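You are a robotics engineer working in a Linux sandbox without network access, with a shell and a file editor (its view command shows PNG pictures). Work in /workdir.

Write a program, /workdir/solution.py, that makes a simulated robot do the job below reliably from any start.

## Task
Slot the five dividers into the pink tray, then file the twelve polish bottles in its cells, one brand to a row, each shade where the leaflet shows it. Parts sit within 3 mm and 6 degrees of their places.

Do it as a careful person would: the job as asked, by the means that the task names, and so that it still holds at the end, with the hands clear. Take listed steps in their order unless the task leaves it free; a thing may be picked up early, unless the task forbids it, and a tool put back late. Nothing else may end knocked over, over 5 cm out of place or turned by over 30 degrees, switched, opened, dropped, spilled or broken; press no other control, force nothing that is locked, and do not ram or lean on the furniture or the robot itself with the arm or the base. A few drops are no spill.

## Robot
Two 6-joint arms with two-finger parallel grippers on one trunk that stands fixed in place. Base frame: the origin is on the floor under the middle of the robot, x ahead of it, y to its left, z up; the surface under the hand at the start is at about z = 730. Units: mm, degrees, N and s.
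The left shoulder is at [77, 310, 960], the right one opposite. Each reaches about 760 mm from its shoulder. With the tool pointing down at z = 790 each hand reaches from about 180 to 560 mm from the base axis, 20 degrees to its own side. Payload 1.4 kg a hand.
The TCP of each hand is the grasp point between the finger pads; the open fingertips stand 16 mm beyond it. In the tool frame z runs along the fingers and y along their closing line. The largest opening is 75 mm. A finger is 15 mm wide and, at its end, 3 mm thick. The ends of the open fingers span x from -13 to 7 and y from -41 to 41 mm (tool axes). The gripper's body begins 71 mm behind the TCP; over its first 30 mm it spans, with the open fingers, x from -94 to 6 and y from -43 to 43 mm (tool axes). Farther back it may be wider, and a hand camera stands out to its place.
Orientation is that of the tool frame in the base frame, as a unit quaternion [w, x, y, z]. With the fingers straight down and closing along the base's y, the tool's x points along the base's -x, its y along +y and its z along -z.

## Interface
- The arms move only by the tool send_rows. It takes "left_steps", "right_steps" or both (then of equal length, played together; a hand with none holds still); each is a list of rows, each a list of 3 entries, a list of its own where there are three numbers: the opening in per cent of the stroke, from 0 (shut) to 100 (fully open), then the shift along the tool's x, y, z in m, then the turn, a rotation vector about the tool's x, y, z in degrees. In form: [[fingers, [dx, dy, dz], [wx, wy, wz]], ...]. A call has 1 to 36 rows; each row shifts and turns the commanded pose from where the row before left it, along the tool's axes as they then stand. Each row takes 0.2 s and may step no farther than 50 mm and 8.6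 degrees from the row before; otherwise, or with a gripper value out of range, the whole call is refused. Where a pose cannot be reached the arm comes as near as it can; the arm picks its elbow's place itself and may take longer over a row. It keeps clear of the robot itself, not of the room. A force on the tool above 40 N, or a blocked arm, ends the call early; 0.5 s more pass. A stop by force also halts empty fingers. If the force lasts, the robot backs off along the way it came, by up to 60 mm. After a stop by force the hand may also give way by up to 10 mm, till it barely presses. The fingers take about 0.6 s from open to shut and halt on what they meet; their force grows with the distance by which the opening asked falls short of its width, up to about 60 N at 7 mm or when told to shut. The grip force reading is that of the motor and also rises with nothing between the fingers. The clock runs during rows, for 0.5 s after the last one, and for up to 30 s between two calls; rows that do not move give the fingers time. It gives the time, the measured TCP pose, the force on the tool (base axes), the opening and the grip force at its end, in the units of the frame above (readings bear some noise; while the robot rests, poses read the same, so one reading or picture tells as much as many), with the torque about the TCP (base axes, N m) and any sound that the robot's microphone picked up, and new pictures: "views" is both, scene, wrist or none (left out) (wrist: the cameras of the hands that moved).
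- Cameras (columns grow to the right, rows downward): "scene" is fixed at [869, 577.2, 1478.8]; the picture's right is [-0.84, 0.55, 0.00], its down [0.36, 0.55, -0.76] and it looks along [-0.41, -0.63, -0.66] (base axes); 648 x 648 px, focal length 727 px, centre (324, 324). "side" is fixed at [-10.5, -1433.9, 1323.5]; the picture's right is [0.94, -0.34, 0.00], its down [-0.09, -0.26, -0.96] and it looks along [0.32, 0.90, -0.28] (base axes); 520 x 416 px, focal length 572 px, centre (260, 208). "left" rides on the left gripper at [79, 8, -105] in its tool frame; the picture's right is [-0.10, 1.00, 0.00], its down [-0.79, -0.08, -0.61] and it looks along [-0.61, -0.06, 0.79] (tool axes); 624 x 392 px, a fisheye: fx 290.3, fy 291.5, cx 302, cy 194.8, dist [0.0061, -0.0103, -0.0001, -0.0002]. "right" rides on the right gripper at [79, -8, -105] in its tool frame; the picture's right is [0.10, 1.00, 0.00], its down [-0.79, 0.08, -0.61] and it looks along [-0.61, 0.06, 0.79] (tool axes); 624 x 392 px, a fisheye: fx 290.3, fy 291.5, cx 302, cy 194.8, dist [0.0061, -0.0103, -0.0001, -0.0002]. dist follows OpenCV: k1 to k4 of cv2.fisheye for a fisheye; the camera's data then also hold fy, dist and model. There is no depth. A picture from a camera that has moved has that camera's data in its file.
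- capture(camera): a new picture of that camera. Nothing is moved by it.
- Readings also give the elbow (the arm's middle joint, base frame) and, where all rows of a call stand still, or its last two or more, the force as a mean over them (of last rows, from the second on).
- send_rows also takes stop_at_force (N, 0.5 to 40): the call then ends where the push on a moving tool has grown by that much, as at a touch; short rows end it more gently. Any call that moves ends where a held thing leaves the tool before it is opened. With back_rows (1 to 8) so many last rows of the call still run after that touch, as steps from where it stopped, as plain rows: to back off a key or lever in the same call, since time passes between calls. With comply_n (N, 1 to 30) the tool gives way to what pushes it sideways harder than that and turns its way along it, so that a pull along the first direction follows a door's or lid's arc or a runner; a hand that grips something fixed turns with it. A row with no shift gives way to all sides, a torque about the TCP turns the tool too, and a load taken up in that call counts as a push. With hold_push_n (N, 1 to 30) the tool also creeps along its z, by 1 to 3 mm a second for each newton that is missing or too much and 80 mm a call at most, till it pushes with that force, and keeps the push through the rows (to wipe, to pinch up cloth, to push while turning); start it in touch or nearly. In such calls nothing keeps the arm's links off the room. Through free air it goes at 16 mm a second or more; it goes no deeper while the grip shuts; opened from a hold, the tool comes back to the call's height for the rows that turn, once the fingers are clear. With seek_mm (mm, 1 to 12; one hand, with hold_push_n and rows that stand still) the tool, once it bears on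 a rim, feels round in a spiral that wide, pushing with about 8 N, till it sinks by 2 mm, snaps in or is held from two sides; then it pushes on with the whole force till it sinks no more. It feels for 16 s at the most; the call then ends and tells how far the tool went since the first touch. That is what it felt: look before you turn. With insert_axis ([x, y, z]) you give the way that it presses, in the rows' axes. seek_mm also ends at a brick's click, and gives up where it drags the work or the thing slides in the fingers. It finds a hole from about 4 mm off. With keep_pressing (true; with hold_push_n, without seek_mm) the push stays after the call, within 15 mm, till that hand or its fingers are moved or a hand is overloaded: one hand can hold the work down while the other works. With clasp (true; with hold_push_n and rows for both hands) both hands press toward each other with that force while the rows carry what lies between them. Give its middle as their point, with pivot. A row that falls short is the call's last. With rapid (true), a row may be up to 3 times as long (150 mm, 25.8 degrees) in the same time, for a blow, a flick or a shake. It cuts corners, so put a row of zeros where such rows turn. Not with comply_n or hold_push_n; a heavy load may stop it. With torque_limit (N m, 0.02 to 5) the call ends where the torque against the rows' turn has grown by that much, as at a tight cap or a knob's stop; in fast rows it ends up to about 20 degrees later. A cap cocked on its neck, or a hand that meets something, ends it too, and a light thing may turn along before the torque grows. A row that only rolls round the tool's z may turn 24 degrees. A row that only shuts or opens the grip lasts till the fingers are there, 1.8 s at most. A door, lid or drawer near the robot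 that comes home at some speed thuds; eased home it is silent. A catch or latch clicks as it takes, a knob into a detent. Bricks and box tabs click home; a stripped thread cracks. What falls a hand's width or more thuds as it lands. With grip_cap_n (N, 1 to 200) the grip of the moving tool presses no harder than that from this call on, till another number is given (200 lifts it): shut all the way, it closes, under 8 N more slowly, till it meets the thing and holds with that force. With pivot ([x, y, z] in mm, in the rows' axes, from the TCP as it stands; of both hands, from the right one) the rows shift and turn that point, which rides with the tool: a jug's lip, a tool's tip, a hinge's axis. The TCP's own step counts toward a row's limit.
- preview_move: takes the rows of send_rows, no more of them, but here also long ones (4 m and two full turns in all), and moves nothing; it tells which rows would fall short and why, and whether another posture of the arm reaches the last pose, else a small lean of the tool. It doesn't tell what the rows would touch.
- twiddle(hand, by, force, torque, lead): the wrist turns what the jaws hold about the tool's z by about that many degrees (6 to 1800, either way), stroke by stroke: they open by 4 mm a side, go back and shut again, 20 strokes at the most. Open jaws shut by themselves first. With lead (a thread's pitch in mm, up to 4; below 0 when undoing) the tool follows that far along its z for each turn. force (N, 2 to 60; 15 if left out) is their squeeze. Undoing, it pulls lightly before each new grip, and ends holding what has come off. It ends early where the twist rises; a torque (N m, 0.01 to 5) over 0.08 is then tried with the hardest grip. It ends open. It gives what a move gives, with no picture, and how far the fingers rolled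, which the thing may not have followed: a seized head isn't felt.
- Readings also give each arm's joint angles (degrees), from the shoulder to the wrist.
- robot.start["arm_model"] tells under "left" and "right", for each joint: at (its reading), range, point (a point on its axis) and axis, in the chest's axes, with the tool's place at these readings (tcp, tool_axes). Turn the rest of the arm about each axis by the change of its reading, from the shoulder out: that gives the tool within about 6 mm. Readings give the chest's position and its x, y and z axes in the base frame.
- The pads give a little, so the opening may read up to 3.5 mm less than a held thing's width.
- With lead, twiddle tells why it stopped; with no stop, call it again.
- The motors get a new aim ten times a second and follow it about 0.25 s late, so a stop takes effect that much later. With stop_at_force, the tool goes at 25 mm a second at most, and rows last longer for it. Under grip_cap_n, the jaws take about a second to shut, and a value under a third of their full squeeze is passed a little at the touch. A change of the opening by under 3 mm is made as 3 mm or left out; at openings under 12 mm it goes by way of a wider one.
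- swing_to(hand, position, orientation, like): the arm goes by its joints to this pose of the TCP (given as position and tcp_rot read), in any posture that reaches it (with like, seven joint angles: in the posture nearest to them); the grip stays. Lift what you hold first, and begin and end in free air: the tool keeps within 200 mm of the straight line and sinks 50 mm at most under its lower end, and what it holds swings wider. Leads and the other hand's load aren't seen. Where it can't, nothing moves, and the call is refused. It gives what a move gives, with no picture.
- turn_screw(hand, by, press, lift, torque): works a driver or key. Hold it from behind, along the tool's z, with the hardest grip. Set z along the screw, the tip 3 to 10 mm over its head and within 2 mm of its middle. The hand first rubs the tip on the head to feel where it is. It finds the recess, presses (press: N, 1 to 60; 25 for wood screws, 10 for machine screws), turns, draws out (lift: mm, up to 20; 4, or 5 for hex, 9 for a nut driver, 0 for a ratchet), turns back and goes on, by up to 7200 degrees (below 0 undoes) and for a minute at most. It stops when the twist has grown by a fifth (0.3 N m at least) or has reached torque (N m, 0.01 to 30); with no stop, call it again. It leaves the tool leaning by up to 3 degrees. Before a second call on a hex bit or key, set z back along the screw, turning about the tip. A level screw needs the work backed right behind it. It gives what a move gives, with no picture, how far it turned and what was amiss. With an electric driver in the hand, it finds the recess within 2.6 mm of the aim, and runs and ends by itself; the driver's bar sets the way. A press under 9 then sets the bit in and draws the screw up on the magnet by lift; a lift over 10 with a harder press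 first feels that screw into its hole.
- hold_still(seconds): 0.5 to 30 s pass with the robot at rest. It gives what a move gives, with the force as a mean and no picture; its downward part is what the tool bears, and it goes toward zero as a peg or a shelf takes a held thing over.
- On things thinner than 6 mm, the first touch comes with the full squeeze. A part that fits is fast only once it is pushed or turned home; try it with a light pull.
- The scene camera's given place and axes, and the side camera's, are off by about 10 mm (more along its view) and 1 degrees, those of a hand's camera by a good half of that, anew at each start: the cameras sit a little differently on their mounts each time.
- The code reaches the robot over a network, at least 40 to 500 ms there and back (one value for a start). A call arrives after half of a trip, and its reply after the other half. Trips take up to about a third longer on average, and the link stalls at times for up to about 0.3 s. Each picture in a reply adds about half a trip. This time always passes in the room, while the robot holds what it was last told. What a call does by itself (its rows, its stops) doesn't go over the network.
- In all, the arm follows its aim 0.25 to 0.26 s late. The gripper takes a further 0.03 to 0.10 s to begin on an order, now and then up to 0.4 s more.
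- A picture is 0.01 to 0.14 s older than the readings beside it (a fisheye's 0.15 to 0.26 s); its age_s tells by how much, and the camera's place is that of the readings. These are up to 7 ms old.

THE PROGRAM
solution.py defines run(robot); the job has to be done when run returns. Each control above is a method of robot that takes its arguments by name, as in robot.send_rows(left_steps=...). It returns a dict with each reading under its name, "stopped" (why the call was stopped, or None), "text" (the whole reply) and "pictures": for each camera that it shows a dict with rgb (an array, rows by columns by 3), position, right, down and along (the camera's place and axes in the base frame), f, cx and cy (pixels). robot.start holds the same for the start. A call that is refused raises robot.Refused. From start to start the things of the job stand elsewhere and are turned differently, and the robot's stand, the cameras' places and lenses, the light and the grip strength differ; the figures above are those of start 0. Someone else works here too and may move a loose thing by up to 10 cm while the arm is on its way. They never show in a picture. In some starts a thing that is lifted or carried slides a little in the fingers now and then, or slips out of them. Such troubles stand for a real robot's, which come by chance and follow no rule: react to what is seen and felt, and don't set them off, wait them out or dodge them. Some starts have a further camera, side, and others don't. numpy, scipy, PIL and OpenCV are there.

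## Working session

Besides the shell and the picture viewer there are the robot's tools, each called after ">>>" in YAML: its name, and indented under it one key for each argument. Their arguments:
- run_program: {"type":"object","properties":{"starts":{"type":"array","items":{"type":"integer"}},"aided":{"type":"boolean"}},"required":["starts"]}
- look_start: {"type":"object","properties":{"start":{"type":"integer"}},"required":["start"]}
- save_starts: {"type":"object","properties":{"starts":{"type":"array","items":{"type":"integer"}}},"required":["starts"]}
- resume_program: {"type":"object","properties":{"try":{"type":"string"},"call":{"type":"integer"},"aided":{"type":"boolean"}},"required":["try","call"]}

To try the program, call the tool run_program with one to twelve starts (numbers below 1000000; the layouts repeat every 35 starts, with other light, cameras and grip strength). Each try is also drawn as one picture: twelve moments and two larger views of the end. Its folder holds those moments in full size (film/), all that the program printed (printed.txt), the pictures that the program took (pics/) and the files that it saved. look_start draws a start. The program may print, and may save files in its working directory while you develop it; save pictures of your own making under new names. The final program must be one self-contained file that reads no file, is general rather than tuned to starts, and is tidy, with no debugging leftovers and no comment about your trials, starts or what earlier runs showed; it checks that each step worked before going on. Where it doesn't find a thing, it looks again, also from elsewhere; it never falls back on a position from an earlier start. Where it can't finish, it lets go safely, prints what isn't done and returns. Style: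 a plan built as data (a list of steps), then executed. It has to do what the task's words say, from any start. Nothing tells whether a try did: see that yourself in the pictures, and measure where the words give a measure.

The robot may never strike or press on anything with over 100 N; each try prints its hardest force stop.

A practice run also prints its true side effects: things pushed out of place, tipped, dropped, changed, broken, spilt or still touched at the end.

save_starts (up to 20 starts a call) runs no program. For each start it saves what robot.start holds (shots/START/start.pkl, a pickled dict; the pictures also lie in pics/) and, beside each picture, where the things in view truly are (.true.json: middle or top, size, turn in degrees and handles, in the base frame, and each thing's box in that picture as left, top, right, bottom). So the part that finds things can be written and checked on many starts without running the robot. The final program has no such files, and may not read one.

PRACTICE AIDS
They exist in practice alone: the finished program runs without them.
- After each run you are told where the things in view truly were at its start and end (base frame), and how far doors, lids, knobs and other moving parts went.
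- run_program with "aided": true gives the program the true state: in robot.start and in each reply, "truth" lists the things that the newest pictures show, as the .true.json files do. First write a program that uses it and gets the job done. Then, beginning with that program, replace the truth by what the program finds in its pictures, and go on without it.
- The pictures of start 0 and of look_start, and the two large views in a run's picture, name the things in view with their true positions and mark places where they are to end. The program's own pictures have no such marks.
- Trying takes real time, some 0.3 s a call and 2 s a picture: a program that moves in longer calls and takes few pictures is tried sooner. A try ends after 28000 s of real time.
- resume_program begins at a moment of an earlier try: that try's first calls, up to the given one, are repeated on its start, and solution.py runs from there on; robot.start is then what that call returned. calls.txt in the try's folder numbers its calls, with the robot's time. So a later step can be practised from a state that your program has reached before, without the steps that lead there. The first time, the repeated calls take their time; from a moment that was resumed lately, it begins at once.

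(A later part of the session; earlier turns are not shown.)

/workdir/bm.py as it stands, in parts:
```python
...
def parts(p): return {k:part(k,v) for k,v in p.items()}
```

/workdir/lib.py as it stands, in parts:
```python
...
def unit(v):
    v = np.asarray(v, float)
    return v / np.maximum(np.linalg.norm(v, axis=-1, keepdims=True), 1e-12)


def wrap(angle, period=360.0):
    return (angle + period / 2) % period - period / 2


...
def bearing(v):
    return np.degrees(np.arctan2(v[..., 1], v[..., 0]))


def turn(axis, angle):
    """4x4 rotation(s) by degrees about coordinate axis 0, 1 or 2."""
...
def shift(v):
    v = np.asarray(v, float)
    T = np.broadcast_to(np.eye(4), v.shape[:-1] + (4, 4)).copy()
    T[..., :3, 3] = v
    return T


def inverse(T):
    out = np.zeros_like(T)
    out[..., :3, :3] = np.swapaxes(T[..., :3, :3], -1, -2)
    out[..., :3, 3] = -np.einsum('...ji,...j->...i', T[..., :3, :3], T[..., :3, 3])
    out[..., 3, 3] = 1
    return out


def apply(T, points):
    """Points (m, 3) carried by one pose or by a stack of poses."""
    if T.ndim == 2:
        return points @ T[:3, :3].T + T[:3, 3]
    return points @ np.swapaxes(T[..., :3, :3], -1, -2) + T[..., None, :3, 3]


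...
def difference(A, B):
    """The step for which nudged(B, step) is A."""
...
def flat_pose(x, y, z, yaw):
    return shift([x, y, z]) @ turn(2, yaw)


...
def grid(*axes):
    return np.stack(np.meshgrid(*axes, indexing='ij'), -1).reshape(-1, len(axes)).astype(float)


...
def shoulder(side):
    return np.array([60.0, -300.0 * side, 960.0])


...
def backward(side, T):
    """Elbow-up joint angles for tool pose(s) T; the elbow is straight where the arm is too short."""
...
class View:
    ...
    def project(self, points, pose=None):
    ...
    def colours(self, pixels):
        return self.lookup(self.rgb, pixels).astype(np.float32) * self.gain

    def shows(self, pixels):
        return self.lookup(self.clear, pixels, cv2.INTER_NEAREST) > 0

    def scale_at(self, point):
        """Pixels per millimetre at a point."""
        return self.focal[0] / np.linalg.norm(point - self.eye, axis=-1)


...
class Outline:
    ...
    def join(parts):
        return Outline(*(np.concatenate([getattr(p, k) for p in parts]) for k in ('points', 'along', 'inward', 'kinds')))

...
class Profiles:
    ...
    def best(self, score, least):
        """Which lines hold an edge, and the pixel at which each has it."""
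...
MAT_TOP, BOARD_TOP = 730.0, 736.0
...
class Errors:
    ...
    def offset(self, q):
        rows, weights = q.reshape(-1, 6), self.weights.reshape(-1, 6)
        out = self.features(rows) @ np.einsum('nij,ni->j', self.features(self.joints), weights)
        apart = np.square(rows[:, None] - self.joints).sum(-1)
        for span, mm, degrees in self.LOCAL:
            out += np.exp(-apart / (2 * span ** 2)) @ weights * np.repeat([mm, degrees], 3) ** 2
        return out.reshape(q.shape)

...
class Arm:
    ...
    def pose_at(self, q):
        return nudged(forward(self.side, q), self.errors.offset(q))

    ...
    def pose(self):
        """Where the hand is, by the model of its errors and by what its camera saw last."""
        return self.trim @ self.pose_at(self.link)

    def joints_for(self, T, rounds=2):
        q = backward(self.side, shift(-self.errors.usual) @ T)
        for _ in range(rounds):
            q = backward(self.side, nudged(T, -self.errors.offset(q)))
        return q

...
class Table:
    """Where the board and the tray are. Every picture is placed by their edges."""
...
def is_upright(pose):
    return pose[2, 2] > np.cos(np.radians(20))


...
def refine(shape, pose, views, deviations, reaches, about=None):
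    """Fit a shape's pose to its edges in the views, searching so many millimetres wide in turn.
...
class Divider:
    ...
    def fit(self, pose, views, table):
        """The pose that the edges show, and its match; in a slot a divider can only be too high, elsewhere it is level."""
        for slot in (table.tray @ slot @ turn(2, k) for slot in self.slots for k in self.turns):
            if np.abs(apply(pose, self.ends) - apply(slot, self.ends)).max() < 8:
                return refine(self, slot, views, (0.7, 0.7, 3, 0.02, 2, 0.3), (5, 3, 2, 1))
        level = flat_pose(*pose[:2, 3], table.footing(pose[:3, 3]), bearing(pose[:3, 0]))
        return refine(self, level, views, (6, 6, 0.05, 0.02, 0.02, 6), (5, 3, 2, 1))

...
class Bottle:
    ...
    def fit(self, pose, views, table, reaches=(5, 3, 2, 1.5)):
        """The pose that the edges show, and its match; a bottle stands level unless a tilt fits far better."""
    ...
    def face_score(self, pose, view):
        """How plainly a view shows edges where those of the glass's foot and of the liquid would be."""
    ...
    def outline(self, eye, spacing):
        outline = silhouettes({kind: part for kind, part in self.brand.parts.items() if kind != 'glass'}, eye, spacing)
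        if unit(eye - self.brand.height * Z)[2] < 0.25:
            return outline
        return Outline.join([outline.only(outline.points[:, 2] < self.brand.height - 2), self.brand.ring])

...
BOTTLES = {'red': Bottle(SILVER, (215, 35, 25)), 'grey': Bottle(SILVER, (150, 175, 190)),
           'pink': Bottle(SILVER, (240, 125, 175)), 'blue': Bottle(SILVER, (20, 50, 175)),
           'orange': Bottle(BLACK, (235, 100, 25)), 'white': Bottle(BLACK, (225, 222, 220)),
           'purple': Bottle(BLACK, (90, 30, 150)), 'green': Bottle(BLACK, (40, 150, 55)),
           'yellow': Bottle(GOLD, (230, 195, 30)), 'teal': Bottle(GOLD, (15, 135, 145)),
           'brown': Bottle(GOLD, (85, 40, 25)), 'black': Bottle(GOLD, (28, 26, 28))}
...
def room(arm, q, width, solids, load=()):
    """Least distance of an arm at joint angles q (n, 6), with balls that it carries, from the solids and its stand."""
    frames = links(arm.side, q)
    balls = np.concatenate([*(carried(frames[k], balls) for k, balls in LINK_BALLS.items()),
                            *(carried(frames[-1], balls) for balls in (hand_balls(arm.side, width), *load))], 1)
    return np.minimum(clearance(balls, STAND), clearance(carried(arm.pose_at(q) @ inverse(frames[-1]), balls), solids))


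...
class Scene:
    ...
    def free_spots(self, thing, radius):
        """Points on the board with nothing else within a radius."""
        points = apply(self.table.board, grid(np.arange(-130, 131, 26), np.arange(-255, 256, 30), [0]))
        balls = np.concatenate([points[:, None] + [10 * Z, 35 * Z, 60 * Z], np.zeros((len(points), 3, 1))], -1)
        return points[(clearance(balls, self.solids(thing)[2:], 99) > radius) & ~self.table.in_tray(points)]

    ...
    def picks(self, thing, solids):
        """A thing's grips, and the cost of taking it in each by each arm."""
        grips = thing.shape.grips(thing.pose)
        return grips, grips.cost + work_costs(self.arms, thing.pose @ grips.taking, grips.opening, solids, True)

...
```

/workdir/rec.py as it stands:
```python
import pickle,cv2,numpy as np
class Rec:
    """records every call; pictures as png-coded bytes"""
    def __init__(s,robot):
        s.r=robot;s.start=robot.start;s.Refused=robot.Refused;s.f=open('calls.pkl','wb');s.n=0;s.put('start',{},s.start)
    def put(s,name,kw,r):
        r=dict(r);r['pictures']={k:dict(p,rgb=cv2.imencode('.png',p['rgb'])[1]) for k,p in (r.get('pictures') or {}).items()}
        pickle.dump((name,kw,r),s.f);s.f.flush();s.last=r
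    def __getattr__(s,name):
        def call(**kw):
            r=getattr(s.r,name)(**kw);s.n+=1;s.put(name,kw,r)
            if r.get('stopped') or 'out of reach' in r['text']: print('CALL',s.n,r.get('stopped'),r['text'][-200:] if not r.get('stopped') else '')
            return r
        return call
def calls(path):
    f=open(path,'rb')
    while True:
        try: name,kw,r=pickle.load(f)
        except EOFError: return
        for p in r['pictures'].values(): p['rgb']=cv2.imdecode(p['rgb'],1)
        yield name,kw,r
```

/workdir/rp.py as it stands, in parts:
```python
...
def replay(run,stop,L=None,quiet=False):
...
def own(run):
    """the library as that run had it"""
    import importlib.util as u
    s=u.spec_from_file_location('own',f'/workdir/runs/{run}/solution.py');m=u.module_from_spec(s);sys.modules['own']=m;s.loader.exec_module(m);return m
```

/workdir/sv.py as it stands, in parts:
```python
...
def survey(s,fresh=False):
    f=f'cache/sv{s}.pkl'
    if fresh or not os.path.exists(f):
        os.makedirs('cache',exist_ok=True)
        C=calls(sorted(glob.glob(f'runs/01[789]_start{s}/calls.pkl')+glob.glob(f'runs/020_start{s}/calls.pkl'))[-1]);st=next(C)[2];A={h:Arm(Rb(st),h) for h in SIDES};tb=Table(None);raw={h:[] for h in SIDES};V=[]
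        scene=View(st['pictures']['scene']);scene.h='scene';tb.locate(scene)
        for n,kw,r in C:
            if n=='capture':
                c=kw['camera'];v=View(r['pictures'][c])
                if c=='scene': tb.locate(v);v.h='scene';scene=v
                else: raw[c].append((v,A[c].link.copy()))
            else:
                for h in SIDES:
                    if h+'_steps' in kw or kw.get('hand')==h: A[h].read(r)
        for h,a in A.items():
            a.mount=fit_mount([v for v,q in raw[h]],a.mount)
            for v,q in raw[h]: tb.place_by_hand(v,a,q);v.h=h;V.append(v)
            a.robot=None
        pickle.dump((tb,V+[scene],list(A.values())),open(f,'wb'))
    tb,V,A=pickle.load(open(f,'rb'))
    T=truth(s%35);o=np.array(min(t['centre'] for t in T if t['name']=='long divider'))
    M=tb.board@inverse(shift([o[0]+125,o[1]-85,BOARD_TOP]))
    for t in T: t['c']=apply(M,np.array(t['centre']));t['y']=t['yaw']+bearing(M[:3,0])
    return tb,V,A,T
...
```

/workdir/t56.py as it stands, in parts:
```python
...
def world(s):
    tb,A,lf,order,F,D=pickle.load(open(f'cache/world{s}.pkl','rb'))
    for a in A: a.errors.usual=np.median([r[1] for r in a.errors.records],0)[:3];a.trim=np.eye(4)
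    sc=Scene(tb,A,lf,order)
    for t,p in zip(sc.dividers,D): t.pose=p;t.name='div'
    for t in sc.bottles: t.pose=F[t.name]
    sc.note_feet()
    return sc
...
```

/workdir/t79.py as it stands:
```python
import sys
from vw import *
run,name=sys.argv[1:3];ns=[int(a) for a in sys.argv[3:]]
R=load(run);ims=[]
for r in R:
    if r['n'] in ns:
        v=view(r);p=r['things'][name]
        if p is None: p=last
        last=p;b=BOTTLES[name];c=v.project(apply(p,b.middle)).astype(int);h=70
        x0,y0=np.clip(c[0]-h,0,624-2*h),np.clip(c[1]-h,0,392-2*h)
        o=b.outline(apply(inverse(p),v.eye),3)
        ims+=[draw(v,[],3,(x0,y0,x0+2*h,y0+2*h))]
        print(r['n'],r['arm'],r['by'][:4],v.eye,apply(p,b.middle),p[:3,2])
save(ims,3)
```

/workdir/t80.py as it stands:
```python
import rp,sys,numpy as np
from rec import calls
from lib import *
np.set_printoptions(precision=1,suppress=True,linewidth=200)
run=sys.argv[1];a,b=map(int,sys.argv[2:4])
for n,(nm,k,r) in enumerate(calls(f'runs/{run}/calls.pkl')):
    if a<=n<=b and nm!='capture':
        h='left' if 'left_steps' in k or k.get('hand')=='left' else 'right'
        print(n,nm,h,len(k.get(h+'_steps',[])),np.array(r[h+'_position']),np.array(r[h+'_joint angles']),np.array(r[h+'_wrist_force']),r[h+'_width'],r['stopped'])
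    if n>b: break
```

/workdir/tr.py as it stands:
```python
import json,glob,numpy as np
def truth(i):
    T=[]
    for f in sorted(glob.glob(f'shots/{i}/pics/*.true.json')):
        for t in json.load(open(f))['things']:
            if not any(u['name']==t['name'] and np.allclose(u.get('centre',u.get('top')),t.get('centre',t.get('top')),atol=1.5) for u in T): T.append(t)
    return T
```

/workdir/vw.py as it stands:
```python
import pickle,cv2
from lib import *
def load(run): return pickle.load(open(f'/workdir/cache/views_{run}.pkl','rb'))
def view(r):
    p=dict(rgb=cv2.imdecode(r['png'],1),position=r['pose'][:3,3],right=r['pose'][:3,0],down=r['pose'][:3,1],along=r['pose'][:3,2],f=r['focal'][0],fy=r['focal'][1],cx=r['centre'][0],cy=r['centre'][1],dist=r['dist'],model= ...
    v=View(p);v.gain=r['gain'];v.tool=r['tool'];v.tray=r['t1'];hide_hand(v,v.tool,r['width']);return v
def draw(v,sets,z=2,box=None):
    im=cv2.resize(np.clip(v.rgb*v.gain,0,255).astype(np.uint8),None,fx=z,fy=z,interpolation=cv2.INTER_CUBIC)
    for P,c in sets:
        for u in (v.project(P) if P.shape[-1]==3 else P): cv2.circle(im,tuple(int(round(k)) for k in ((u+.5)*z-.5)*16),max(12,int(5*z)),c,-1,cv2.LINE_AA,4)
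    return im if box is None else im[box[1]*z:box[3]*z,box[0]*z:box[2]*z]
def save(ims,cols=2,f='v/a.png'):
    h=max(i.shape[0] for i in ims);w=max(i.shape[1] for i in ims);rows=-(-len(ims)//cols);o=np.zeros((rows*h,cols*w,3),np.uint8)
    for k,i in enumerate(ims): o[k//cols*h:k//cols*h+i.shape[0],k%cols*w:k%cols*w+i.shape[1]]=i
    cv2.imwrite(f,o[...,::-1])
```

```bash
cd /workdir && export OMP_NUM_THREADS=1 OPENBLAS_NUM_THREADS=1 && cat > t81.py <<'E'
import glob,re
from t56 import *
for s in sorted(int(re.findall(r'\d+',f)[0]) for f in glob.glob('cache/world*.pkl')):
    sc=world(s)
    for t in sc.dividers: t.pose=sc.table.tray@t.place
    nl=0
    for t in sc.bottles:
        if t.pose is None: print(s,t.name,'None');continue
        d=[np.linalg.norm((t.middle+0-a.errors.usual-shoulder(a.side))[:2]) for a in sc.arms];k=int(np.argmin(d));nl+=not is_upright(t.pose)
        if d[k]<560 or is_upright(t.pose) and d[k]<620: continue
        o=[]
        for solids in (sc.solids(t),sc.solids(*sc.bottles)):
            g,p=sc.picks(t,solids)
            if not np.isfinite(p).any(): o.append('none');continue
            a,i=np.unravel_index(p.argmin(),p.shape);arm=sc.arms[a];T=t.pose@g.taking[i];q=arm.joints_for(T)
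            el=np.array([np.where(np.isfinite(p[j]),sc.arms[j].joints_for(t.pose@g.taking)[:,2],0) for j in (0,1)])
            o.append('%s c%.0f h%.0f tilt%.0f e%.0f (max e%.0f)'%(arm.name[0],p.min(),(g.taking[i]@[0,0,9,1])[2],np.degrees(np.arccos(-T[2,2])),q[2],el.max()))
        rel=wrap(bearing(t.pose[:3,2])-bearing(t.middle-shoulder(sc.arms[k].side)))
        print(s,t.name,'UP' if is_upright(t.pose) else 'rel%.0f'%rel,'r%.0f'%d[k],'b',apply(inverse(sc.table.board),t.middle)[:2],'|',' | '.join(o))
E
python3 t81.py
```

```text
0 red UP r632 b [ 178. -145.] | r c3 h66 tilt53 e72 (max e72) | r c3 h66 tilt53 e72 (max e72)
1 grey rel35 r696 b [209. -25.] | r c14 h13 tilt53 e47 (max e52) | r c14 h13 tilt53 e47 (max e52)
1 red rel-7 r675 b [ 231. -195.] | r c13 h3 tilt42 e41 (max e64) | r c6 h17 tilt49 e49 (max e64)
3 grey rel-43 r567 b [228. -46.] | r c5 h60 tilt30 e46 (max e91) | r c5 h60 tilt30 e46 (max e91)
5 grey rel-27 r656 b [221. 123.] | l c6 h28 tilt48 e53 (max e64) | l c5 h28 tilt48 e53 (max e86)
5 pink rel8 r605 b [ 212. -137.] | r c11 h65 tilt43 e51 (max e63) | r c3 h28 tilt47 e81 (max e98)
6 purple UP r623 b [137. 281.] | l c3 h69 tilt47 e69 (max e79) | l c3 h69 tilt47 e70 (max e80)
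6 brown UP r648 b [ 143. -188.] | r c3 h58 tilt53 e69 (max e69) | r c3 h58 tilt53 e69 (max e69)
6 black rel-22 r714 b [227. 232.] | l c16 h24 tilt53 e33 (max e33) | l c14 h3 tilt53 e51 (max e51)
6 yellow rel-37 r696 b [ 203. -253.] | none | r c13 h13 tilt51 e41 (max e58)
7 black rel-52 r663 b [198.  80.] | l c12 h56 tilt53 e52 (max e52) | l c12 h56 tilt53 e52 (max e52)
7 yellow rel-29 r650 b [ 209. -254.] | r c9 h56 tilt49 e38 (max e73) | r c6 h28 tilt45 e47 (max e84)
10 red rel-12 r673 b [ 231. -206.] | r c16 h25 tilt43 e38 (max e48) | r c5 h28 tilt46 e48 (max e77)
11 pink rel18 r609 b [ 231. -218.] | r c5 h7 tilt51 e97 (max e104) | r c3 h68 tilt38 e52 (max e104)
11 yellow rel-19 r602 b [ 210. -190.] | r c6 h7 tilt36 e77 (max e100) | r c3 h60 tilt45 e70 (max e104)
12 pink rel-10 r674 b [ 234. -231.] | r c8 h28 tilt50 e51 (max e69) | r c6 h28 tilt50 e51 (max e71)
12 grey UP r644 b [157.  70.] | l c3 h66 tilt53 e67 (max e67) | l c3 h66 tilt53 e67 (max e67)
12 red rel2 r682 b [ 229. -141.] | r c6 h17 tilt49 e52 (max e63) | r c6 h17 tilt49 e52 (max e63)
12 brown rel-6 r654 b [ 215. -273.] | r c14 h3 tilt51 e73 (max e73) | r c7 h28 tilt46 e55 (max e75)
13 brown rel-13 r665 b [ 219. -179.] | r c6 h28 tilt47 e50 (max e62) | r c6 h17 tilt47 e57 (max e73)
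13 black rel34 r649 b [198. 176.] | l c15 h26 tilt38 e46 (max e52) | l c7 h28 tilt49 e44 (max e69)
13 yellow UP r656 b [ 216. -239.] | r c3 h58 tilt53 e64 (max e64) | r c3 h58 tilt53 e64 (max e64)
14 red rel-43 r610 b [ 220. -293.] | r c7 h64 tilt43 e57 (max e72) | r c4 h28 tilt46 e59 (max e94)
14 grey rel14 r638 b [211. -10.] | r c4 h28 tilt44 e62 (max e88) | r c4 h28 tilt44 e62 (max e88)
19 green rel-9 r618 b [ 222. -287.] | r c6 h68 tilt47 e55 (max e90) | r c4 h28 tilt47 e75 (max e90)
19 yellow rel-28 r616 b [ 199. -197.] | r c8 h28 tilt49 e48 (max e49) | r c2 h51 tilt48 e55 (max e92)
20 grey rel21 r573 b [217. 121.] | l c3 h28 tilt38 e79 (max e109) | l c3 h28 tilt38 e79 (max e109)
21 pink rel36 r691 b [ 206. -126.] | none | r c18 h3 tilt53 e33 (max e33)
23 red UP r649 b [ 197. -153.] | r c3 h65 tilt47 e62 (max e73) | r c3 h66 tilt53 e73 (max e73)
25 yellow rel-11 r571 b [ 221. -266.] | r c4 h51 tilt29 e48 (max e81) | r c3 h60 tilt48 e81 (max e103)
27 red UP r649 b [ 213. -243.] | r c4 h66 tilt53 e69 (max e69) | r c3 h66 tilt53 e69 (max e69)
27 pink UP r622 b [ 182. -172.] | r c4 h66 tilt43 e57 (max e61) | r c4 h66 tilt43 e61 (max e61)
29 grey rel27 r652 b [226. -58.] | l c8 h17 tilt39 e43 (max e65) | l c8 h17 tilt39 e43 (max e70)
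29 brown UP r644 b [ 201. -174.] | r c3 h58 tilt53 e67 (max e67) | r c3 h58 tilt53 e70 (max e70)
29 yellow rel9 r643 b [ 215. -211.] | r c5 h17 tilt49 e73 (max e81) | r c5 h28 tilt49 e68 (max e83)
30 pink rel-2 r667 b [ 220. -219.] | r c8 h7 tilt44 e65 (max e67) | r c2 h60 tilt54 e57 (max e76)
30 brown UP r650 b [ 185. -152.] | r c3 h58 tilt53 e70 (max e73) | r c3 h57 tilt47 e63 (max e73)
30 black rel-95 r683 b [ 202. -100.] | none | none
32 red rel-5 r617 b [ 215. -152.] | r c3 h28 tilt47 e80 (max e92) | r c3 h28 tilt47 e80 (max e94)
32 grey rel27 r635 b [217. 116.] | l c3 h68 tilt46 e45 (max e85) | l c3 h68 tilt46 e45 (max e85)
33 pink rel-1 r576 b [ 235. -258.] | r c4 h17 tilt28 e71 (max e109) | r c3 h28 tilt47 e96 (max e109)
34 black rel-35 r634 b [ 207. -114.] | r c12 h4 tilt39 e46 (max e64) | r c10 h47 tilt40 e41 (max e64)
```

```bash
cd /workdir && python3 - <<'E'
from tr import truth
for s in range(35):
    T=truth(s);o=min(t['centre'] for t in T if t['name']=='long divider')
    L=[(t['size'][0] if 0 else t['name'][:6],round(t['tilt']),round(t['centre'][2]),round(t['centre'][0]-o[0]-125),round(t['centre'][1]-o[1]+85)) for t in T if 'bottle' in t['name'] and abs(t.get('tilt',0))>3]
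    if L: print(s,*[l[1:] for l in L])
print([t for t in truth(5) if abs(t.get('tilt',0))>3][0])
E
```

```text
1 (91, 745, 232, -195) (91, 745, 209, -24) (94, 742, -47, -342)
2 (91, 746, 232, 172) (90, 743, 231, -240) (90, 743, 219, -198)
3 (91, 745, 225, -47)
4 (94, 742, 96, -346) (90, 743, 220, -257)
5 (91, 745, 221, 123) (91, 745, 213, -138)
6 (90, 743, 206, -255)
7 (90, 743, 209, -254)
8 (94, 742, -68, -344) (94, 742, 88, -354)
9 (94, 742, 185, -345) (90, 743, 207, -183)
10 (91, 746, 232, -206)
11 (91, 746, 230, -218) (90, 743, 211, -189)
12 (91, 746, 225, -139) (91, 746, 234, -232) (90, 743, 212, -270)
13 (90, 743, 216, -179)
14 (91, 745, 222, -289) (91, 745, 211, -9)
16 (94, 742, 121, -352)
17 (94, 742, 5, -349)
19 (94, 742, 223, -287) (69, 755, 200, -197)
20 (87, 749, 216, 120)
21 (91, 745, 205, -126)
23 (94, 742, -28, -352)
25 (90, 743, 220, -264)
27 (10, 773, 183, -172)
29 (84, 750, 216, -66) (90, 743, 214, -211)
30 (66, 760, 219, -218)
32 (88, 748, 214, -155) (91, 746, 218, 114)
33 (91, 746, 235, -258) (90, 743, 196, -209)
{'name': 'polish bottle', 'centre': [666.0, 58.0, 745.0], 'size': [33.0, 31.0, 80.0], 'yaw': -134.0, 'tilt': 91, 'foot_top_z': [729.0, 762.0], 'box': [302, 260, 338, 289]}
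```

```bash
cd /workdir && export OMP_NUM_THREADS=1 OPENBLAS_NUM_THREADS=1 && python3 - <<'E'
import pickle,numpy as np
np.set_printoptions(precision=1,suppress=True,linewidth=200)
import rp
L=rp.own('024_start5')
w=rp.replay('024_start5',151,L,True)
sc=w.scene;t=[t for t in sc.bottles if t.name=='grey'][0];solids=sc.solids(t)
g,p=sc.picks(t,solids)
for k in np.argsort(p.ravel())[:6]:
    a,i=np.unravel_index(k,p.shape);T=t.pose@g.taking[i]
    print(a,'%.1f'%p[a,i],g.taking[i][:3,3],'tilt %.0f'%np.degrees(np.arccos(-T[2,2])),sc.arms[a].joints_for(T))
print(t.pose[:3,3],t.pose[:3,2]*100)
print(L.apply(L.inverse(w.table.board),sc.free_spots(t,55))[:,:2])
print(len(sc.free_spots(t,45)),len(sc.free_spots(t,32)))
print([(u.name,L.apply(L.inverse(w.table.board),u.middle)[:2]) for u in sc.bottles])
E
```

```text
0 10.0 [-6.9  0.  22.2] tilt 38 [ 18.9  79.   33.7  30.7  74.6 -19.9]
0 10.3 [-10.5  -2.2  19. ] tilt 40 [ 22.   70.5  51.8  17.3  85.1 -24.5]
0 10.5 [-6.7 -1.4 22.2] tilt 40 [ 22.1  72.   49.5  18.   85.1 -24.5]
0 10.7 [-9.7 -2.1 58.1] tilt 45 [ 22.8  80.5  34.1  20.3  83.6 -23.5]
0 11.6 [-9.  -4.  58.1] tilt 48 [ 25.8  75.7  47.1   8.3  93.4 -29.9]
0 12.2 [-10.7   0.   19. ] tilt 38 [ 18.8  77.   36.9  29.5  74.6 -20. ]
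[640.5  73.6 746.7] [ 72.8 -68.5  -2.9]
[[-130. -195.]
 [   0. -195.]
 [   0. -165.]
 [   0.  165.]
 [  26. -165.]
 [  26.  165.]
 [  52. -165.]
 [  52.  165.]
 [  78. -165.]
 [  78.  165.]
 [ 104. -195.]
 [ 104. -165.]
 [ 104.  165.]
 [ 130. -255.]
 [ 130. -195.]
 [ 130.  165.]
 [ 130.  195.]]
39 63
[('red', array([103.3,  60.9])), ('grey', array([219.6, 122.2])), ('pink', array([ 213.1, -137.9])), ('blue', array([ 30.9, 250.6])), ('orange', array([-58. , 126.4])), ('white', array([ -71.5, -233.9])), ('purple', array([ 85.3, 259.1])), ('green', array([ 135.7, -347.6])), ('yellow', array([ 199. , -218.7])), ('teal', array([-60. , 231.2])), ('brown', array([  56.1, -247.8])), ('black', array([-103.4,  254.1]))]
```

```bash
cd /workdir && ./lg 024_start8 | awk '/MOVE green/&&!f{f=1} f{print; n++} n>48{exit}' | grep -v " look " | cut -c1-170
```

```text
435 MOVE green right 8.1 grip [-13.2 0 76.8] [0.9 0 -0.3] to [384 243 736] [0 0 1]
437 recognise green [-0.9 -0.7 1.4 1.1 0.2 -0.3] 0.83 114
439 take green miss [2.2 0.9 -7.6 -0.2 0.2 -0.2] width 0.0/16.8
441 MISHAP the fingers missed the green
447 recognise green [1.8 0.4 -1.8 -1.1 0.1 -2.2] 0.09 322
447 MISHAP the green is not where it was
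479 recognise green [-0.1 0 0.6 0.6 0 0] 0.65 325
479 MOVE green right 8.0 grip [-13.2 0 76.8] [0.9 0 -0.3] to [384 243 736] [0 0 1]
481 recognise green [-0.4 -1.4 2.6 2.2 0.2 -0.6] 0.79 114
483 take green miss [0.4 4.8 -6.4 -0.9 -0.3 -0.6] width 15.9/16.8
487 held [2.4 -1.2 -1.4 0.7 -5.5 -1.2] 0.54 99 w 15.9
487 over [9.9 -2.2 3.3 6.2 -1.2 3.2]
489 held [0.1 0 -0.2 0 0.1 -0.1] 0.56 99 w 15.9
489 down 1 [-3 -2.3 0.4 -2.9 -2.2 0.4]
492 recognise green [-1.3 -2.1 -0.9 0.2 -0.1 0] 0.71 77
492 MOVE green left 2.7 grip [-2.2 -1.8 76.1] [0.4 0.4 -0.8] to [474.2 -70.1 740] [0 0 1]
496 recognise green [2.8 0.2 0 0 0 0] 0.73 112
498 take green miss [0.7 -0.1 1.2 0.1 0 -0.3] width 16.5/16.8
501 held [-0.3 0 -1.2 0 0.1 0] 0.69 81 w 16.5
501 over [1 0.3 2.3 1 0.4 2.3]
503 held [0.2 0.2 -0.4 0 0 0] 0.62 51 w 16.5
503 down 1 [0.2 0.2 -0.5 0.4 0.2 -0.5]
506 recognise green [-2 0.7 0 -0.1 -0.1 0] 0.59 84
506 SEATED green [1.8 0]
512 recognise teal [0.3 0.6 0 0 0 0] 0.65 246
512 faces teal 1.5 [2 1.9 1.7 1.7 1.7 1.7 1.6 1.6]
512 MOVE teal left 0.8 grip [-1.7 0 64.7] [0.3 0 -0.9] to [436.1 12.5 740] [0 0 1]
514 recognise teal [0 -0.4 0 0 0 0] 0.75 82
516 take teal miss [-0.9 -0.1 0.6 0 -0.2 0.1] width 16.2/17.0
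```

```bash
cd /workdir && export OMP_NUM_THREADS=1 OPENBLAS_NUM_THREADS=1 && python3 t80.py 024_start8 436 440; python3 t80.py 024_start8 480 484; cat > t82.py <<'E'
import pickle,numpy as np,sys
import rp
L=rp.own(sys.argv[1])
np.set_printoptions(precision=1,suppress=True,linewidth=200)
w=rp.replay(sys.argv[1],int(sys.argv[2]),L,True)
f=w.frames['take'];arm=f['arm'];goal=f['goal']
print('goal q',arm.joints_for(L.inverse(arm.trim)@goal,3),'\nnow q',arm.link,'\ntold',L.backward(arm.side,arm.told),'trim',L.difference(arm.pose,arm.pose_at(arm.link)))
print('goal',goal[:3,3],'pose',arm.pose[:3,3],'offset',arm.errors.offset(arm.link),'thing',f['thing'].pose[:3,3],f['thing'].pose[:3,2]*100)
print('board',w.table.board[:3,3])
for i,s in enumerate(w.scene.solids()):
    c=L.room(arm,arm.link[None],f['grip'].opening,[s])[0]
    if c<15: print(i,s.pose[:3,3],s.half,c)
E
python3 t82.py 024_start8 438
```

```text
436 send_rows right 29 [ 492.6 -405.4  791.1] [-25.7  70.2   0.   46.2  77.9  68.8  52.8] [-7.   3.6  0. ] 30.2 None
438 send_rows right 9 [ 489.  -406.1  760.4] [-26.3  74.6   0.   45.4  75.9  67.6  52.1] [-8.   4.3  3.2] 30.2 None
439 send_rows right 4 [ 491.9 -405.6  769. ] [-26.4  74.3   0.   44.4  77.2  66.8  52.1] [-0.1  0.   1.1] 0.0 None
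440 send_rows right 4 [ 492.1 -405.5  769.3] [-26.4  74.3   0.   44.3  77.3  66.8  52.1] [-1.6  1.2  0.8] 30.0 None
480 send_rows right 30 [ 507.8 -401.5  791.7] [-25.4  70.7   0.   45.3  76.3  66.8  58.4] [-3.1  1.8 -0.6] 29.7 None
482 send_rows right 9 [ 507.6 -404.   758. ] [-26.2  76.2   0.   43.2  74.1  64.7  57.4] [-5.1  3.9  2.6] 29.7 None
483 send_rows right 4 [ 507.5 -403.8  758.7] [-26.2  76.2   0.   43.1  74.3  64.6  57.4] [-2.3  1.1  0.5] 15.9 None
484 send_rows right 7 [ 511.6 -405.1  797. ] [-26.2  72.6   0.   41.2  78.8  64.6  57.4] [ 4.5 -1.7 -2.2] 15.9 None
Trouble: the orange would not go in
Trouble: the orange would not go in
Trouble: the orange would not go in
Trouble: the orange would not go in
goal q [-26.1  74.9  46.4  74.6  68.   52.4] 
now q [-26.2  74.6  45.4  76.   67.7  52.1] 
told [-26.3  74.6  45.4  75.9  67.6  52.1] trim [ 0.1 -0.   0.1 -0.   0.   0. ]
goal [ 502.7 -402.9  751.4] pose [ 503.8 -404.1  759.2] offset [14.5  1.1 -1.4 -0.7 -0.  -0.5] thing [ 492.1 -325.8  746.7] [ 13.6 -98.5 -10.9]
board [410. -12. 736.]
0 [410. -12. 683.] [900. 900.  47.] 12.274876249801196
39 [ 500.6 -387.4  739.9] [ 8.4  8.4 21.5] 6.666055537650559
```

```bash
cd /workdir && export OMP_NUM_THREADS=1 OPENBLAS_NUM_THREADS=1 && python3 - <<'E'
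from vw import *
R=load('024_start8');ims=[]
for r in R:
    if r['n'] in (437,481):
        v=view(r);p=r['things']['green'];b=BOTTLES['green'];o=b.outline(apply(inverse(p),v.eye),3)
        ims.append(draw(v,[(apply(p,o.points),(255,0,0))],1))
ims.append(cv2.resize(cv2.imread('shots/8/pics/000_scene.png')[...,::-1],(624,624))[:392])
save(ims,2)
E
ls shots/8/pics runs/024_start8 | head -30
```

```text
runs/024_start8:
calls.pkl
calls.txt
end.pkl
film
film.png
log.txt
pics
printed.txt
solution.py

shots/8/pics:
000_left.json
000_left.png
000_left.true.json
000_right.json
000_right.png
000_right.true.json
000_scene.json
000_scene.png
000_scene.true.json
000_side.json
000_side.png
000_side.true.json
```

View /workdir/v/a.png

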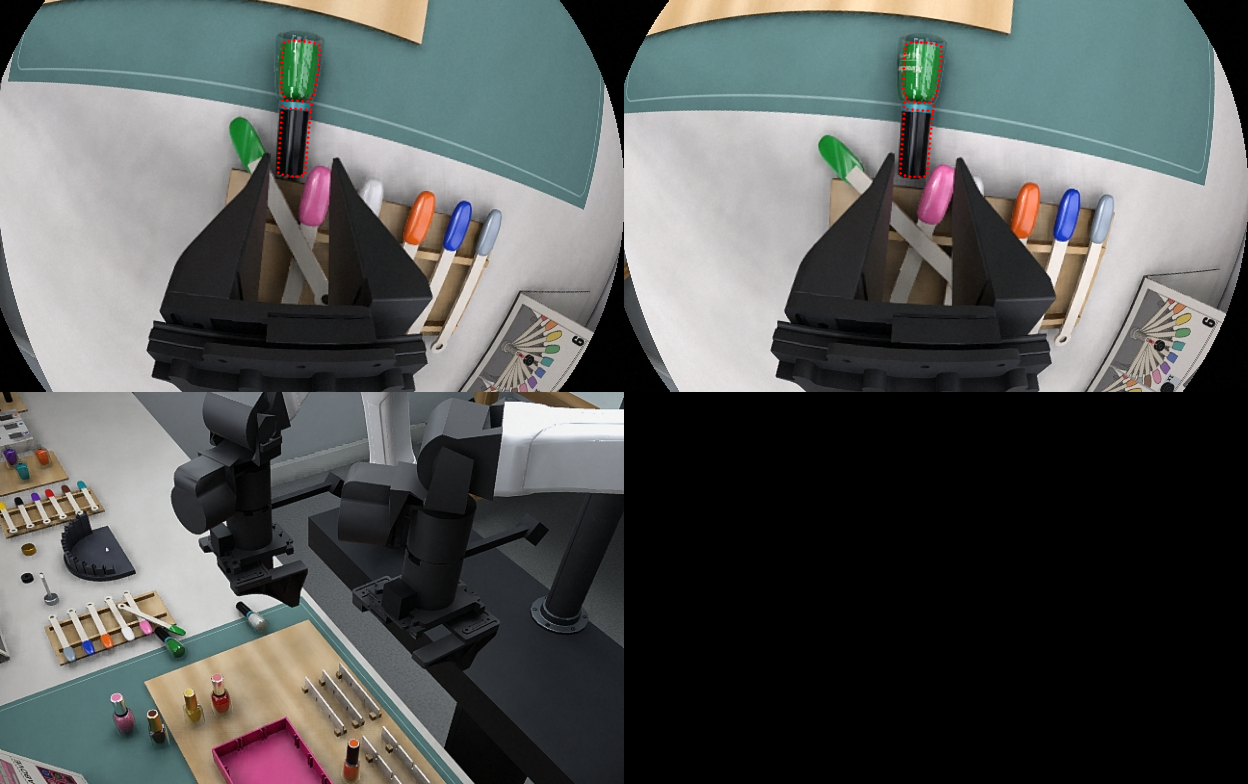

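```bash
cd /workdir && export OMP_NUM_THREADS=1 OPENBLAS_NUM_THREADS=1 && cat > t83.py <<'E'
import pickle,sys
from vw import *
ims=[]
for s in map(int,sys.argv[1:]):
    tb,V,A=pickle.load(open(f'cache/sv{s}.pkl','rb'))
    xs,ys=np.arange(360,-240,-1.5),np.arange(-240,-580,-1.5)
    P=apply(tb.board,grid(xs,ys,[-6]));best=np.zeros(len(P));im=np.zeros((len(P),3))
    for v in V:
        px=v.project(P);w=v.shows(px)*v.scale_at(P)*unit(v.eye-P)[:,2]**2
        k=w>best;im[k]=v.colours(px)[k];best[k]=w[k]
    im=np.clip(im,0,255).astype(np.uint8).reshape(len(xs),len(ys),3).copy()
    for y in(-360,-400,-440): im[::6,int((-240-y)/1.5)]=(255,0,0)
    cv2.putText(im,str(s),(3,20),0,.7,(255,0,0),2);ims.append(im)
save(ims,6)
E
python3 t83.py 1 4 8 9 16 17 19 23 5 0 14 12
```

```text
(no output)
```

View /workdir/v/a.png

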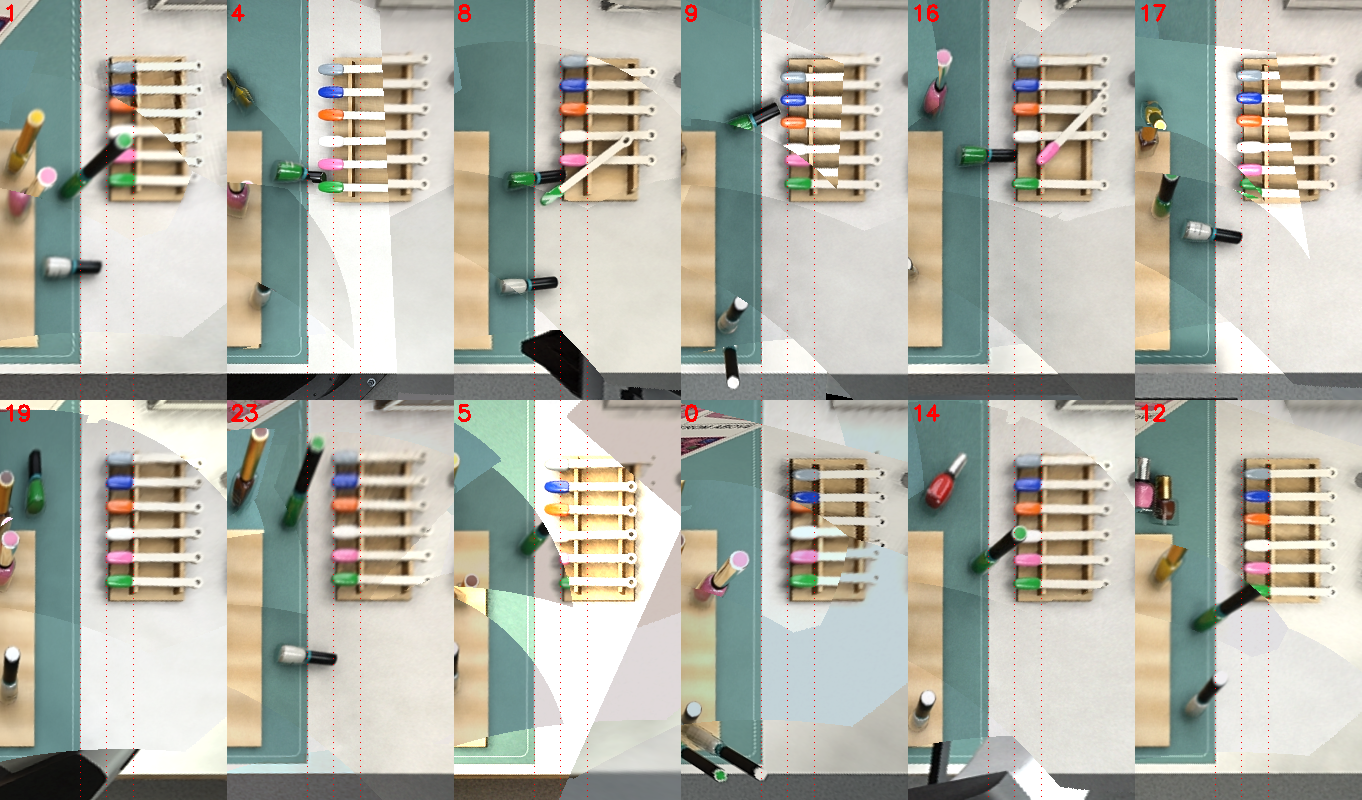

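```bash
cd /workdir && export OMP_NUM_THREADS=1 OPENBLAS_NUM_THREADS=1 && cat > t84.py <<'E'
"""crops of standing bottles with true yaw -> cache/yawset.pkl"""
import sys,pickle
from vw import *
from tr import truth
out=[]
for run in ['024_start%d'%s for s in (0,4,5,8,17,26)]:
    s=int(run.split('start')[1]);T=truth(s%35);o=np.array(min(t['centre'] for t in T if t['name']=='long divider'));B=[t for t in T if 'bottle' in t['name'] and abs(t['tilt'])<2]
    R=load(run);tb=Table(None);first={}
    for r in R:
        for n,p in r['things'].items():
            if n in BOTTLES and p is not None: first.setdefault(n,p)
    for r in R:
        v=None;tb.board,tb.tray=r['board'],r['t1'];M=r['board']@inverse(shift([o[0]+125,o[1]-85,BOARD_TOP]))
        for n,p0 in first.items():
            b=BOTTLES[n];p=r['things'].get(n,p0)
            if len(b.turns)>4 or p is None or not is_upright(p0) or r['held']==n or np.linalg.norm(p[:3,3]-p0[:3,3])>5: continue
            t=min(B,key=lambda t:np.linalg.norm(apply(M,np.array(t['centre']))-apply(p,b.middle)))
            if np.linalg.norm(apply(M,np.array(t['centre']))-apply(p,b.middle))>8: continue
            v=v or view(r);m=apply(p,20*Z)
            if v.scale_at(m)<1.0 or not v.shows(v.project(apply(p,b.brand.parts['glass']))).mean()>.9: continue
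            q,mt=b.fit(p,[v],tb)
            if mt.share<.35: continue
            q=flat_pose(*q[:3,3],t['yaw']+bearing(M[:3,0]))
            out.append(dict(run=run,i=R.index(r) if 0 else [id(x) for x in R].index(id(r)),n=r['n'],name=n,pose=q,share=mt.share,by=r['by'][2],scale=v.scale_at(m),el=np.degrees(np.arcsin(unit(v.eye-m)[2])),az=bearing(apply(inverse(q),v.eye))))
    print(run,len(out),flush=True)
pickle.dump(out,open('cache/yawset.pkl','wb'))
E
time python3 t84.py; cat > t85.py <<'E'
from vw import *
D=pickle.load(open('cache/yawset.pkl','rb'));cur=None
for d in D:
    if d['run']!=cur: cur=d['run'];R=load(cur)
    v=view(R[d['i']]);b=BOTTLES[d['name']];yaws=np.arange(0,b.turns[1],6.)
    own=refine(b,d['pose'],[v],(0.7,0.7,0.05,0.02,0.02,0.02),(1.5,1))[0]
    d['sc']=np.array([b.face_score(own@turn(2,y),v) for y in yaws])
    fine=np.arange(0,b.turns[1],.25);sm=np.exp(-.5*(wrap(fine[:,None]-yaws,b.turns[1])/7.5)**2)@d['sc'];d['err']=wrap(fine[sm.argmax()],b.turns[1])
pickle.dump(D,open('cache/yawset.pkl','wb'))
for br,names in (('silver',list(BOTTLES)[:4]),('gold',list(BOTTLES)[8:])):
  for lo,hi in((0,25),(25,40),(40,55),(55,70),(70,90)):
    o=[]
    for a,b in((1,1.4),(1.4,1.9),(1.9,9)):
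        e=np.abs([d['err'] for d in D if d['name'] in names and lo<=d['el']<hi and a<=d['scale']<b])
        o.append('n%3d med %4.1f >6:%3.0f%%'%(len(e),np.median(e),100*(e>6).mean()) if len(e) else ' '*21)
    print(br,lo,hi,*o,sep=' | ')
E
time python3 t85.py
```

```text
024_start0 137
024_start4 272
024_start5 297
024_start8 516
024_start17 668
024_start26 765
silver | 0 | 25 | n 62 med  5.6 >6: 47% | n  1 med  1.2 >6:  0% |                      
silver | 25 | 40 | n176 med  4.0 >6: 31% | n 23 med  2.2 >6:  9% |                      
silver | 40 | 55 | n 22 med  1.5 >6: 14% | n 78 med  1.2 >6:  1% |                      
silver | 55 | 70 | n  7 med  2.5 >6: 29% | n  6 med  1.0 >6:  0% |                      
silver | 70 | 90 |                       |                       |                      
gold | 0 | 25 | n 64 med  3.1 >6: 25% | n  8 med  2.5 >6: 25% |                      
gold | 25 | 40 | n166 med  1.5 >6:  3% | n 21 med  2.2 >6:  5% | n  1 med  2.8 >6:  0%
gold | 40 | 55 | n 55 med  1.8 >6:  5% | n 62 med  1.1 >6:  0% |                      
gold | 55 | 70 | n  4 med  1.2 >6: 25% | n  8 med  2.1 >6:  0% |                      
gold | 70 | 90 | n  1 med  3.0 >6:  0% |                       |                      
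real	0m17.338s
user	0m16.994s
sys	0m0.297s

real	0m25.518s
user	0m25.323s
sys	0m0.164s
```

```bash
cd /workdir && export OMP_NUM_THREADS=1 OPENBLAS_NUM_THREADS=1 && cat > t86.py <<'E'
from vw import *
np.set_printoptions(precision=1,suppress=True,linewidth=200)
D=pickle.load(open('cache/yawset.pkl','rb'));G={}
for d in D: G.setdefault((d['run'][9:],d['name']),[]).append(d)
def est(L,w):
    P=BOTTLES[L[0]['name']].turns[1];yaws=np.arange(0,P,6.);fine=np.arange(0,P,.25)
    sm=np.exp(-.5*(wrap(fine[:,None]-yaws,P)/7.5)**2)@sum(w(d)*d['sc'] for d in L);return wrap(fine[sm.argmax()],P)
for k,L in G.items():
    good=[d for d in L if d['el']>38 and d['scale']>1.4]
    print(*k,'r%.0f'%min(np.linalg.norm((L[0]['pose'][:3,3]-shoulder(s))[:2]) for s in(-1,1)),'all %.1f'%est(L,lambda d:d['scale']**2*np.sin(np.radians(d['el']))**2),'good',good and '%.1f'%est(good,lambda d:1),' '.join('%.0f(%.0f)'%(d['err'],d['el']) for d in good[:6]))
E
python3 t86.py
```

```text
0 grey r558 all 1.5 good 1.2 0(54) 2(54) 1(44)
0 blue r516 all 1.0 good 1.2 1(54) 2(54) 1(54)
0 yellow r625 all 0.5 good [] 
0 red r667 all -1.0 good [] 
0 teal r449 all 1.0 good 1.0 -2(41) 2(56) 0(53) 3(53) 1(53) 0(50)
0 brown r562 all 0.8 good 0.8 1(55) 2(45) -1(43) 0(44) -1(42)
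4 teal r361 all -0.5 good -0.2 0(50) -0(38) -3(53) 1(53) -1(53) 0(54)
4 grey r505 all -0.5 good -0.2 -0(54) -0(53)
4 brown r480 all -0.8 good 1.0 -0(54) -0(53) 2(54) 2(55)
4 red r387 all -0.8 good -0.8 -2(52) -3(50) -2(49) -3(50) -1(41) -1(41)
4 blue r474 all 0.2 good 0.0 0(57) -2(54) 2(54) -0(54)
4 pink r382 all -0.2 good 0.8 -0(49) -1(53) 1(54) 2(54) 2(55)
5 blue r439 all -84.2 good [] 
5 yellow r589 all 0.8 good [] 
5 red r462 all 1.2 good 0.8 3(55) -1(53) 1(54) 0(47)
5 brown r448 all 0.5 good -0.2 1(54) -2(41)
8 blue r383 all 0.0 good 0.5 1(54) -4(54) 1(54) 2(45)
8 grey r511 all 0.2 good 1.0 2(54) -0(53) 2(54) 0(49)
8 brown r546 all 0.2 good 0.2 -2(44) -0(44) -1(53) 3(49)
8 red r439 all -2.2 good -0.5 -3(48) -2(53) 1(54) 1(54) 0(46)
8 teal r438 all -0.5 good -0.5 -0(48) -1(49) -2(38) -3(38) -2(38) -2(38)
8 yellow r484 all -0.8 good -0.5 -3(47) -1(41) -1(57) 1(53) -1(53) -1(53)
8 pink r573 all 2.2 good 2.8 2(44) 3(46)
17 blue r343 all 0.8 good 0.5 1(54) -2(54) 2(54)
17 teal r417 all 0.8 good 2.2 3(46) 2(52) 1(53) 1(53) 3(62)
17 grey r493 all -1.0 good 0.5 2(54) 4(53) -1(53) 0(57)
17 brown r435 all -0.5 good -0.2 2(51) -2(56) 1(53) -0(53) 0(53) 0(62)
17 red r386 all 0.0 good -0.5 -0(49) -0(47) 0(41) 0(41) 0(39) 0(38)
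17 pink r458 all 1.8 good 1.2 0(53) 0(53) 3(54) 1(56)
17 yellow r498 all -0.2 good 0.0 1(53) 2(53) -0(53) -3(54)
26 yellow r405 all -0.8 good -1.2 -2(60) -2(47) 1(53) -4(53) -0(53) -1(52)
26 red r314 all 0.2 good 0.5 -4(39) -4(38) 1(53) 3(53) 3(54) 2(54)
26 blue r333 all 0.5 good 1.0 -6(38) 1(53) -0(54) 3(54) 2(41)
26 pink r388 all -0.2 good 0.0 0(48) -1(53) 1(54) -1(54) 1(54)
26 brown r453 all 0.5 good 0.2 2(54) 5(53) -1(52) -2(53) 2(53)
26 grey r247 all 1.2 good 1.0 1(53) 1(54) 6(53) -2(55)
26 teal r349 all -0.5 good -0.5 -2(57) 0(53) -2(54) 0(53) -1(55)
```

```bash
cd /workdir && export OMP_NUM_THREADS=1 OPENBLAS_NUM_THREADS=1 && grep -E "pink" runs/024_start0/log.txt | sed -E 's/ +/ /g' | head -12 | cut -c1-160; python3 -c "
from vw import *
print([(r['n'],r['by'][2]) for r in load('024_start0') if 225<r['n']<270 and r['by'][2]!='put_in_place'])"; python3 t79.py 024_start0 pink 227 229 231 258 260 262 264 >/dev/null
```

```text
27 found pink (array([501.4, 360.1, 758.5]), array([0.8, 0.5, 0.3]))
231 recognise pink [-1. 0.8 0.1 -0. 2.4 -3.6] 0.08 326
231 MISHAP the pink is not where it was
256 found pink (array([ 588.2, -267.9, 776. ]), array([-0., 0., 1.]))
262 recognise pink [ 0.5 -0.5 0. -0. 0. -0. ] 0.59 326
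262 faces pink 70.2 [1.7 1.7 1.7 1.3 1. 0.6 0.5 0.4]
262 MOVE pink right 2.3 grip [-1.1 3.1 71.8] [ 0.2 -0.6 -0.8] to [607.9 -13.8 740. ] [0. 0. 1.]
264 recognise pink [ 0.4 0.7 -0. 0. 0. -0. ] 0.63 116
266 take pink miss [-0.8 0.3 -0.9 -0. -0.1 0.1] width 17.5/18.0
283 recognise pink [ 3.1 2.2 -0.8 0.3 -0.5 0. ] 0.42 89
283 SEATED pink [2.1 0.4]
556 recognise pink [ 1.9 -2.7 0. 0. 0. 0. ] 0.46 322
[(227, 'visit'), (229, 'visit'), (231, 'visit'), (258, 'visit'), (260, 'visit'), (262, 'visit'), (264, 'take'), (269, 'watch')]
```

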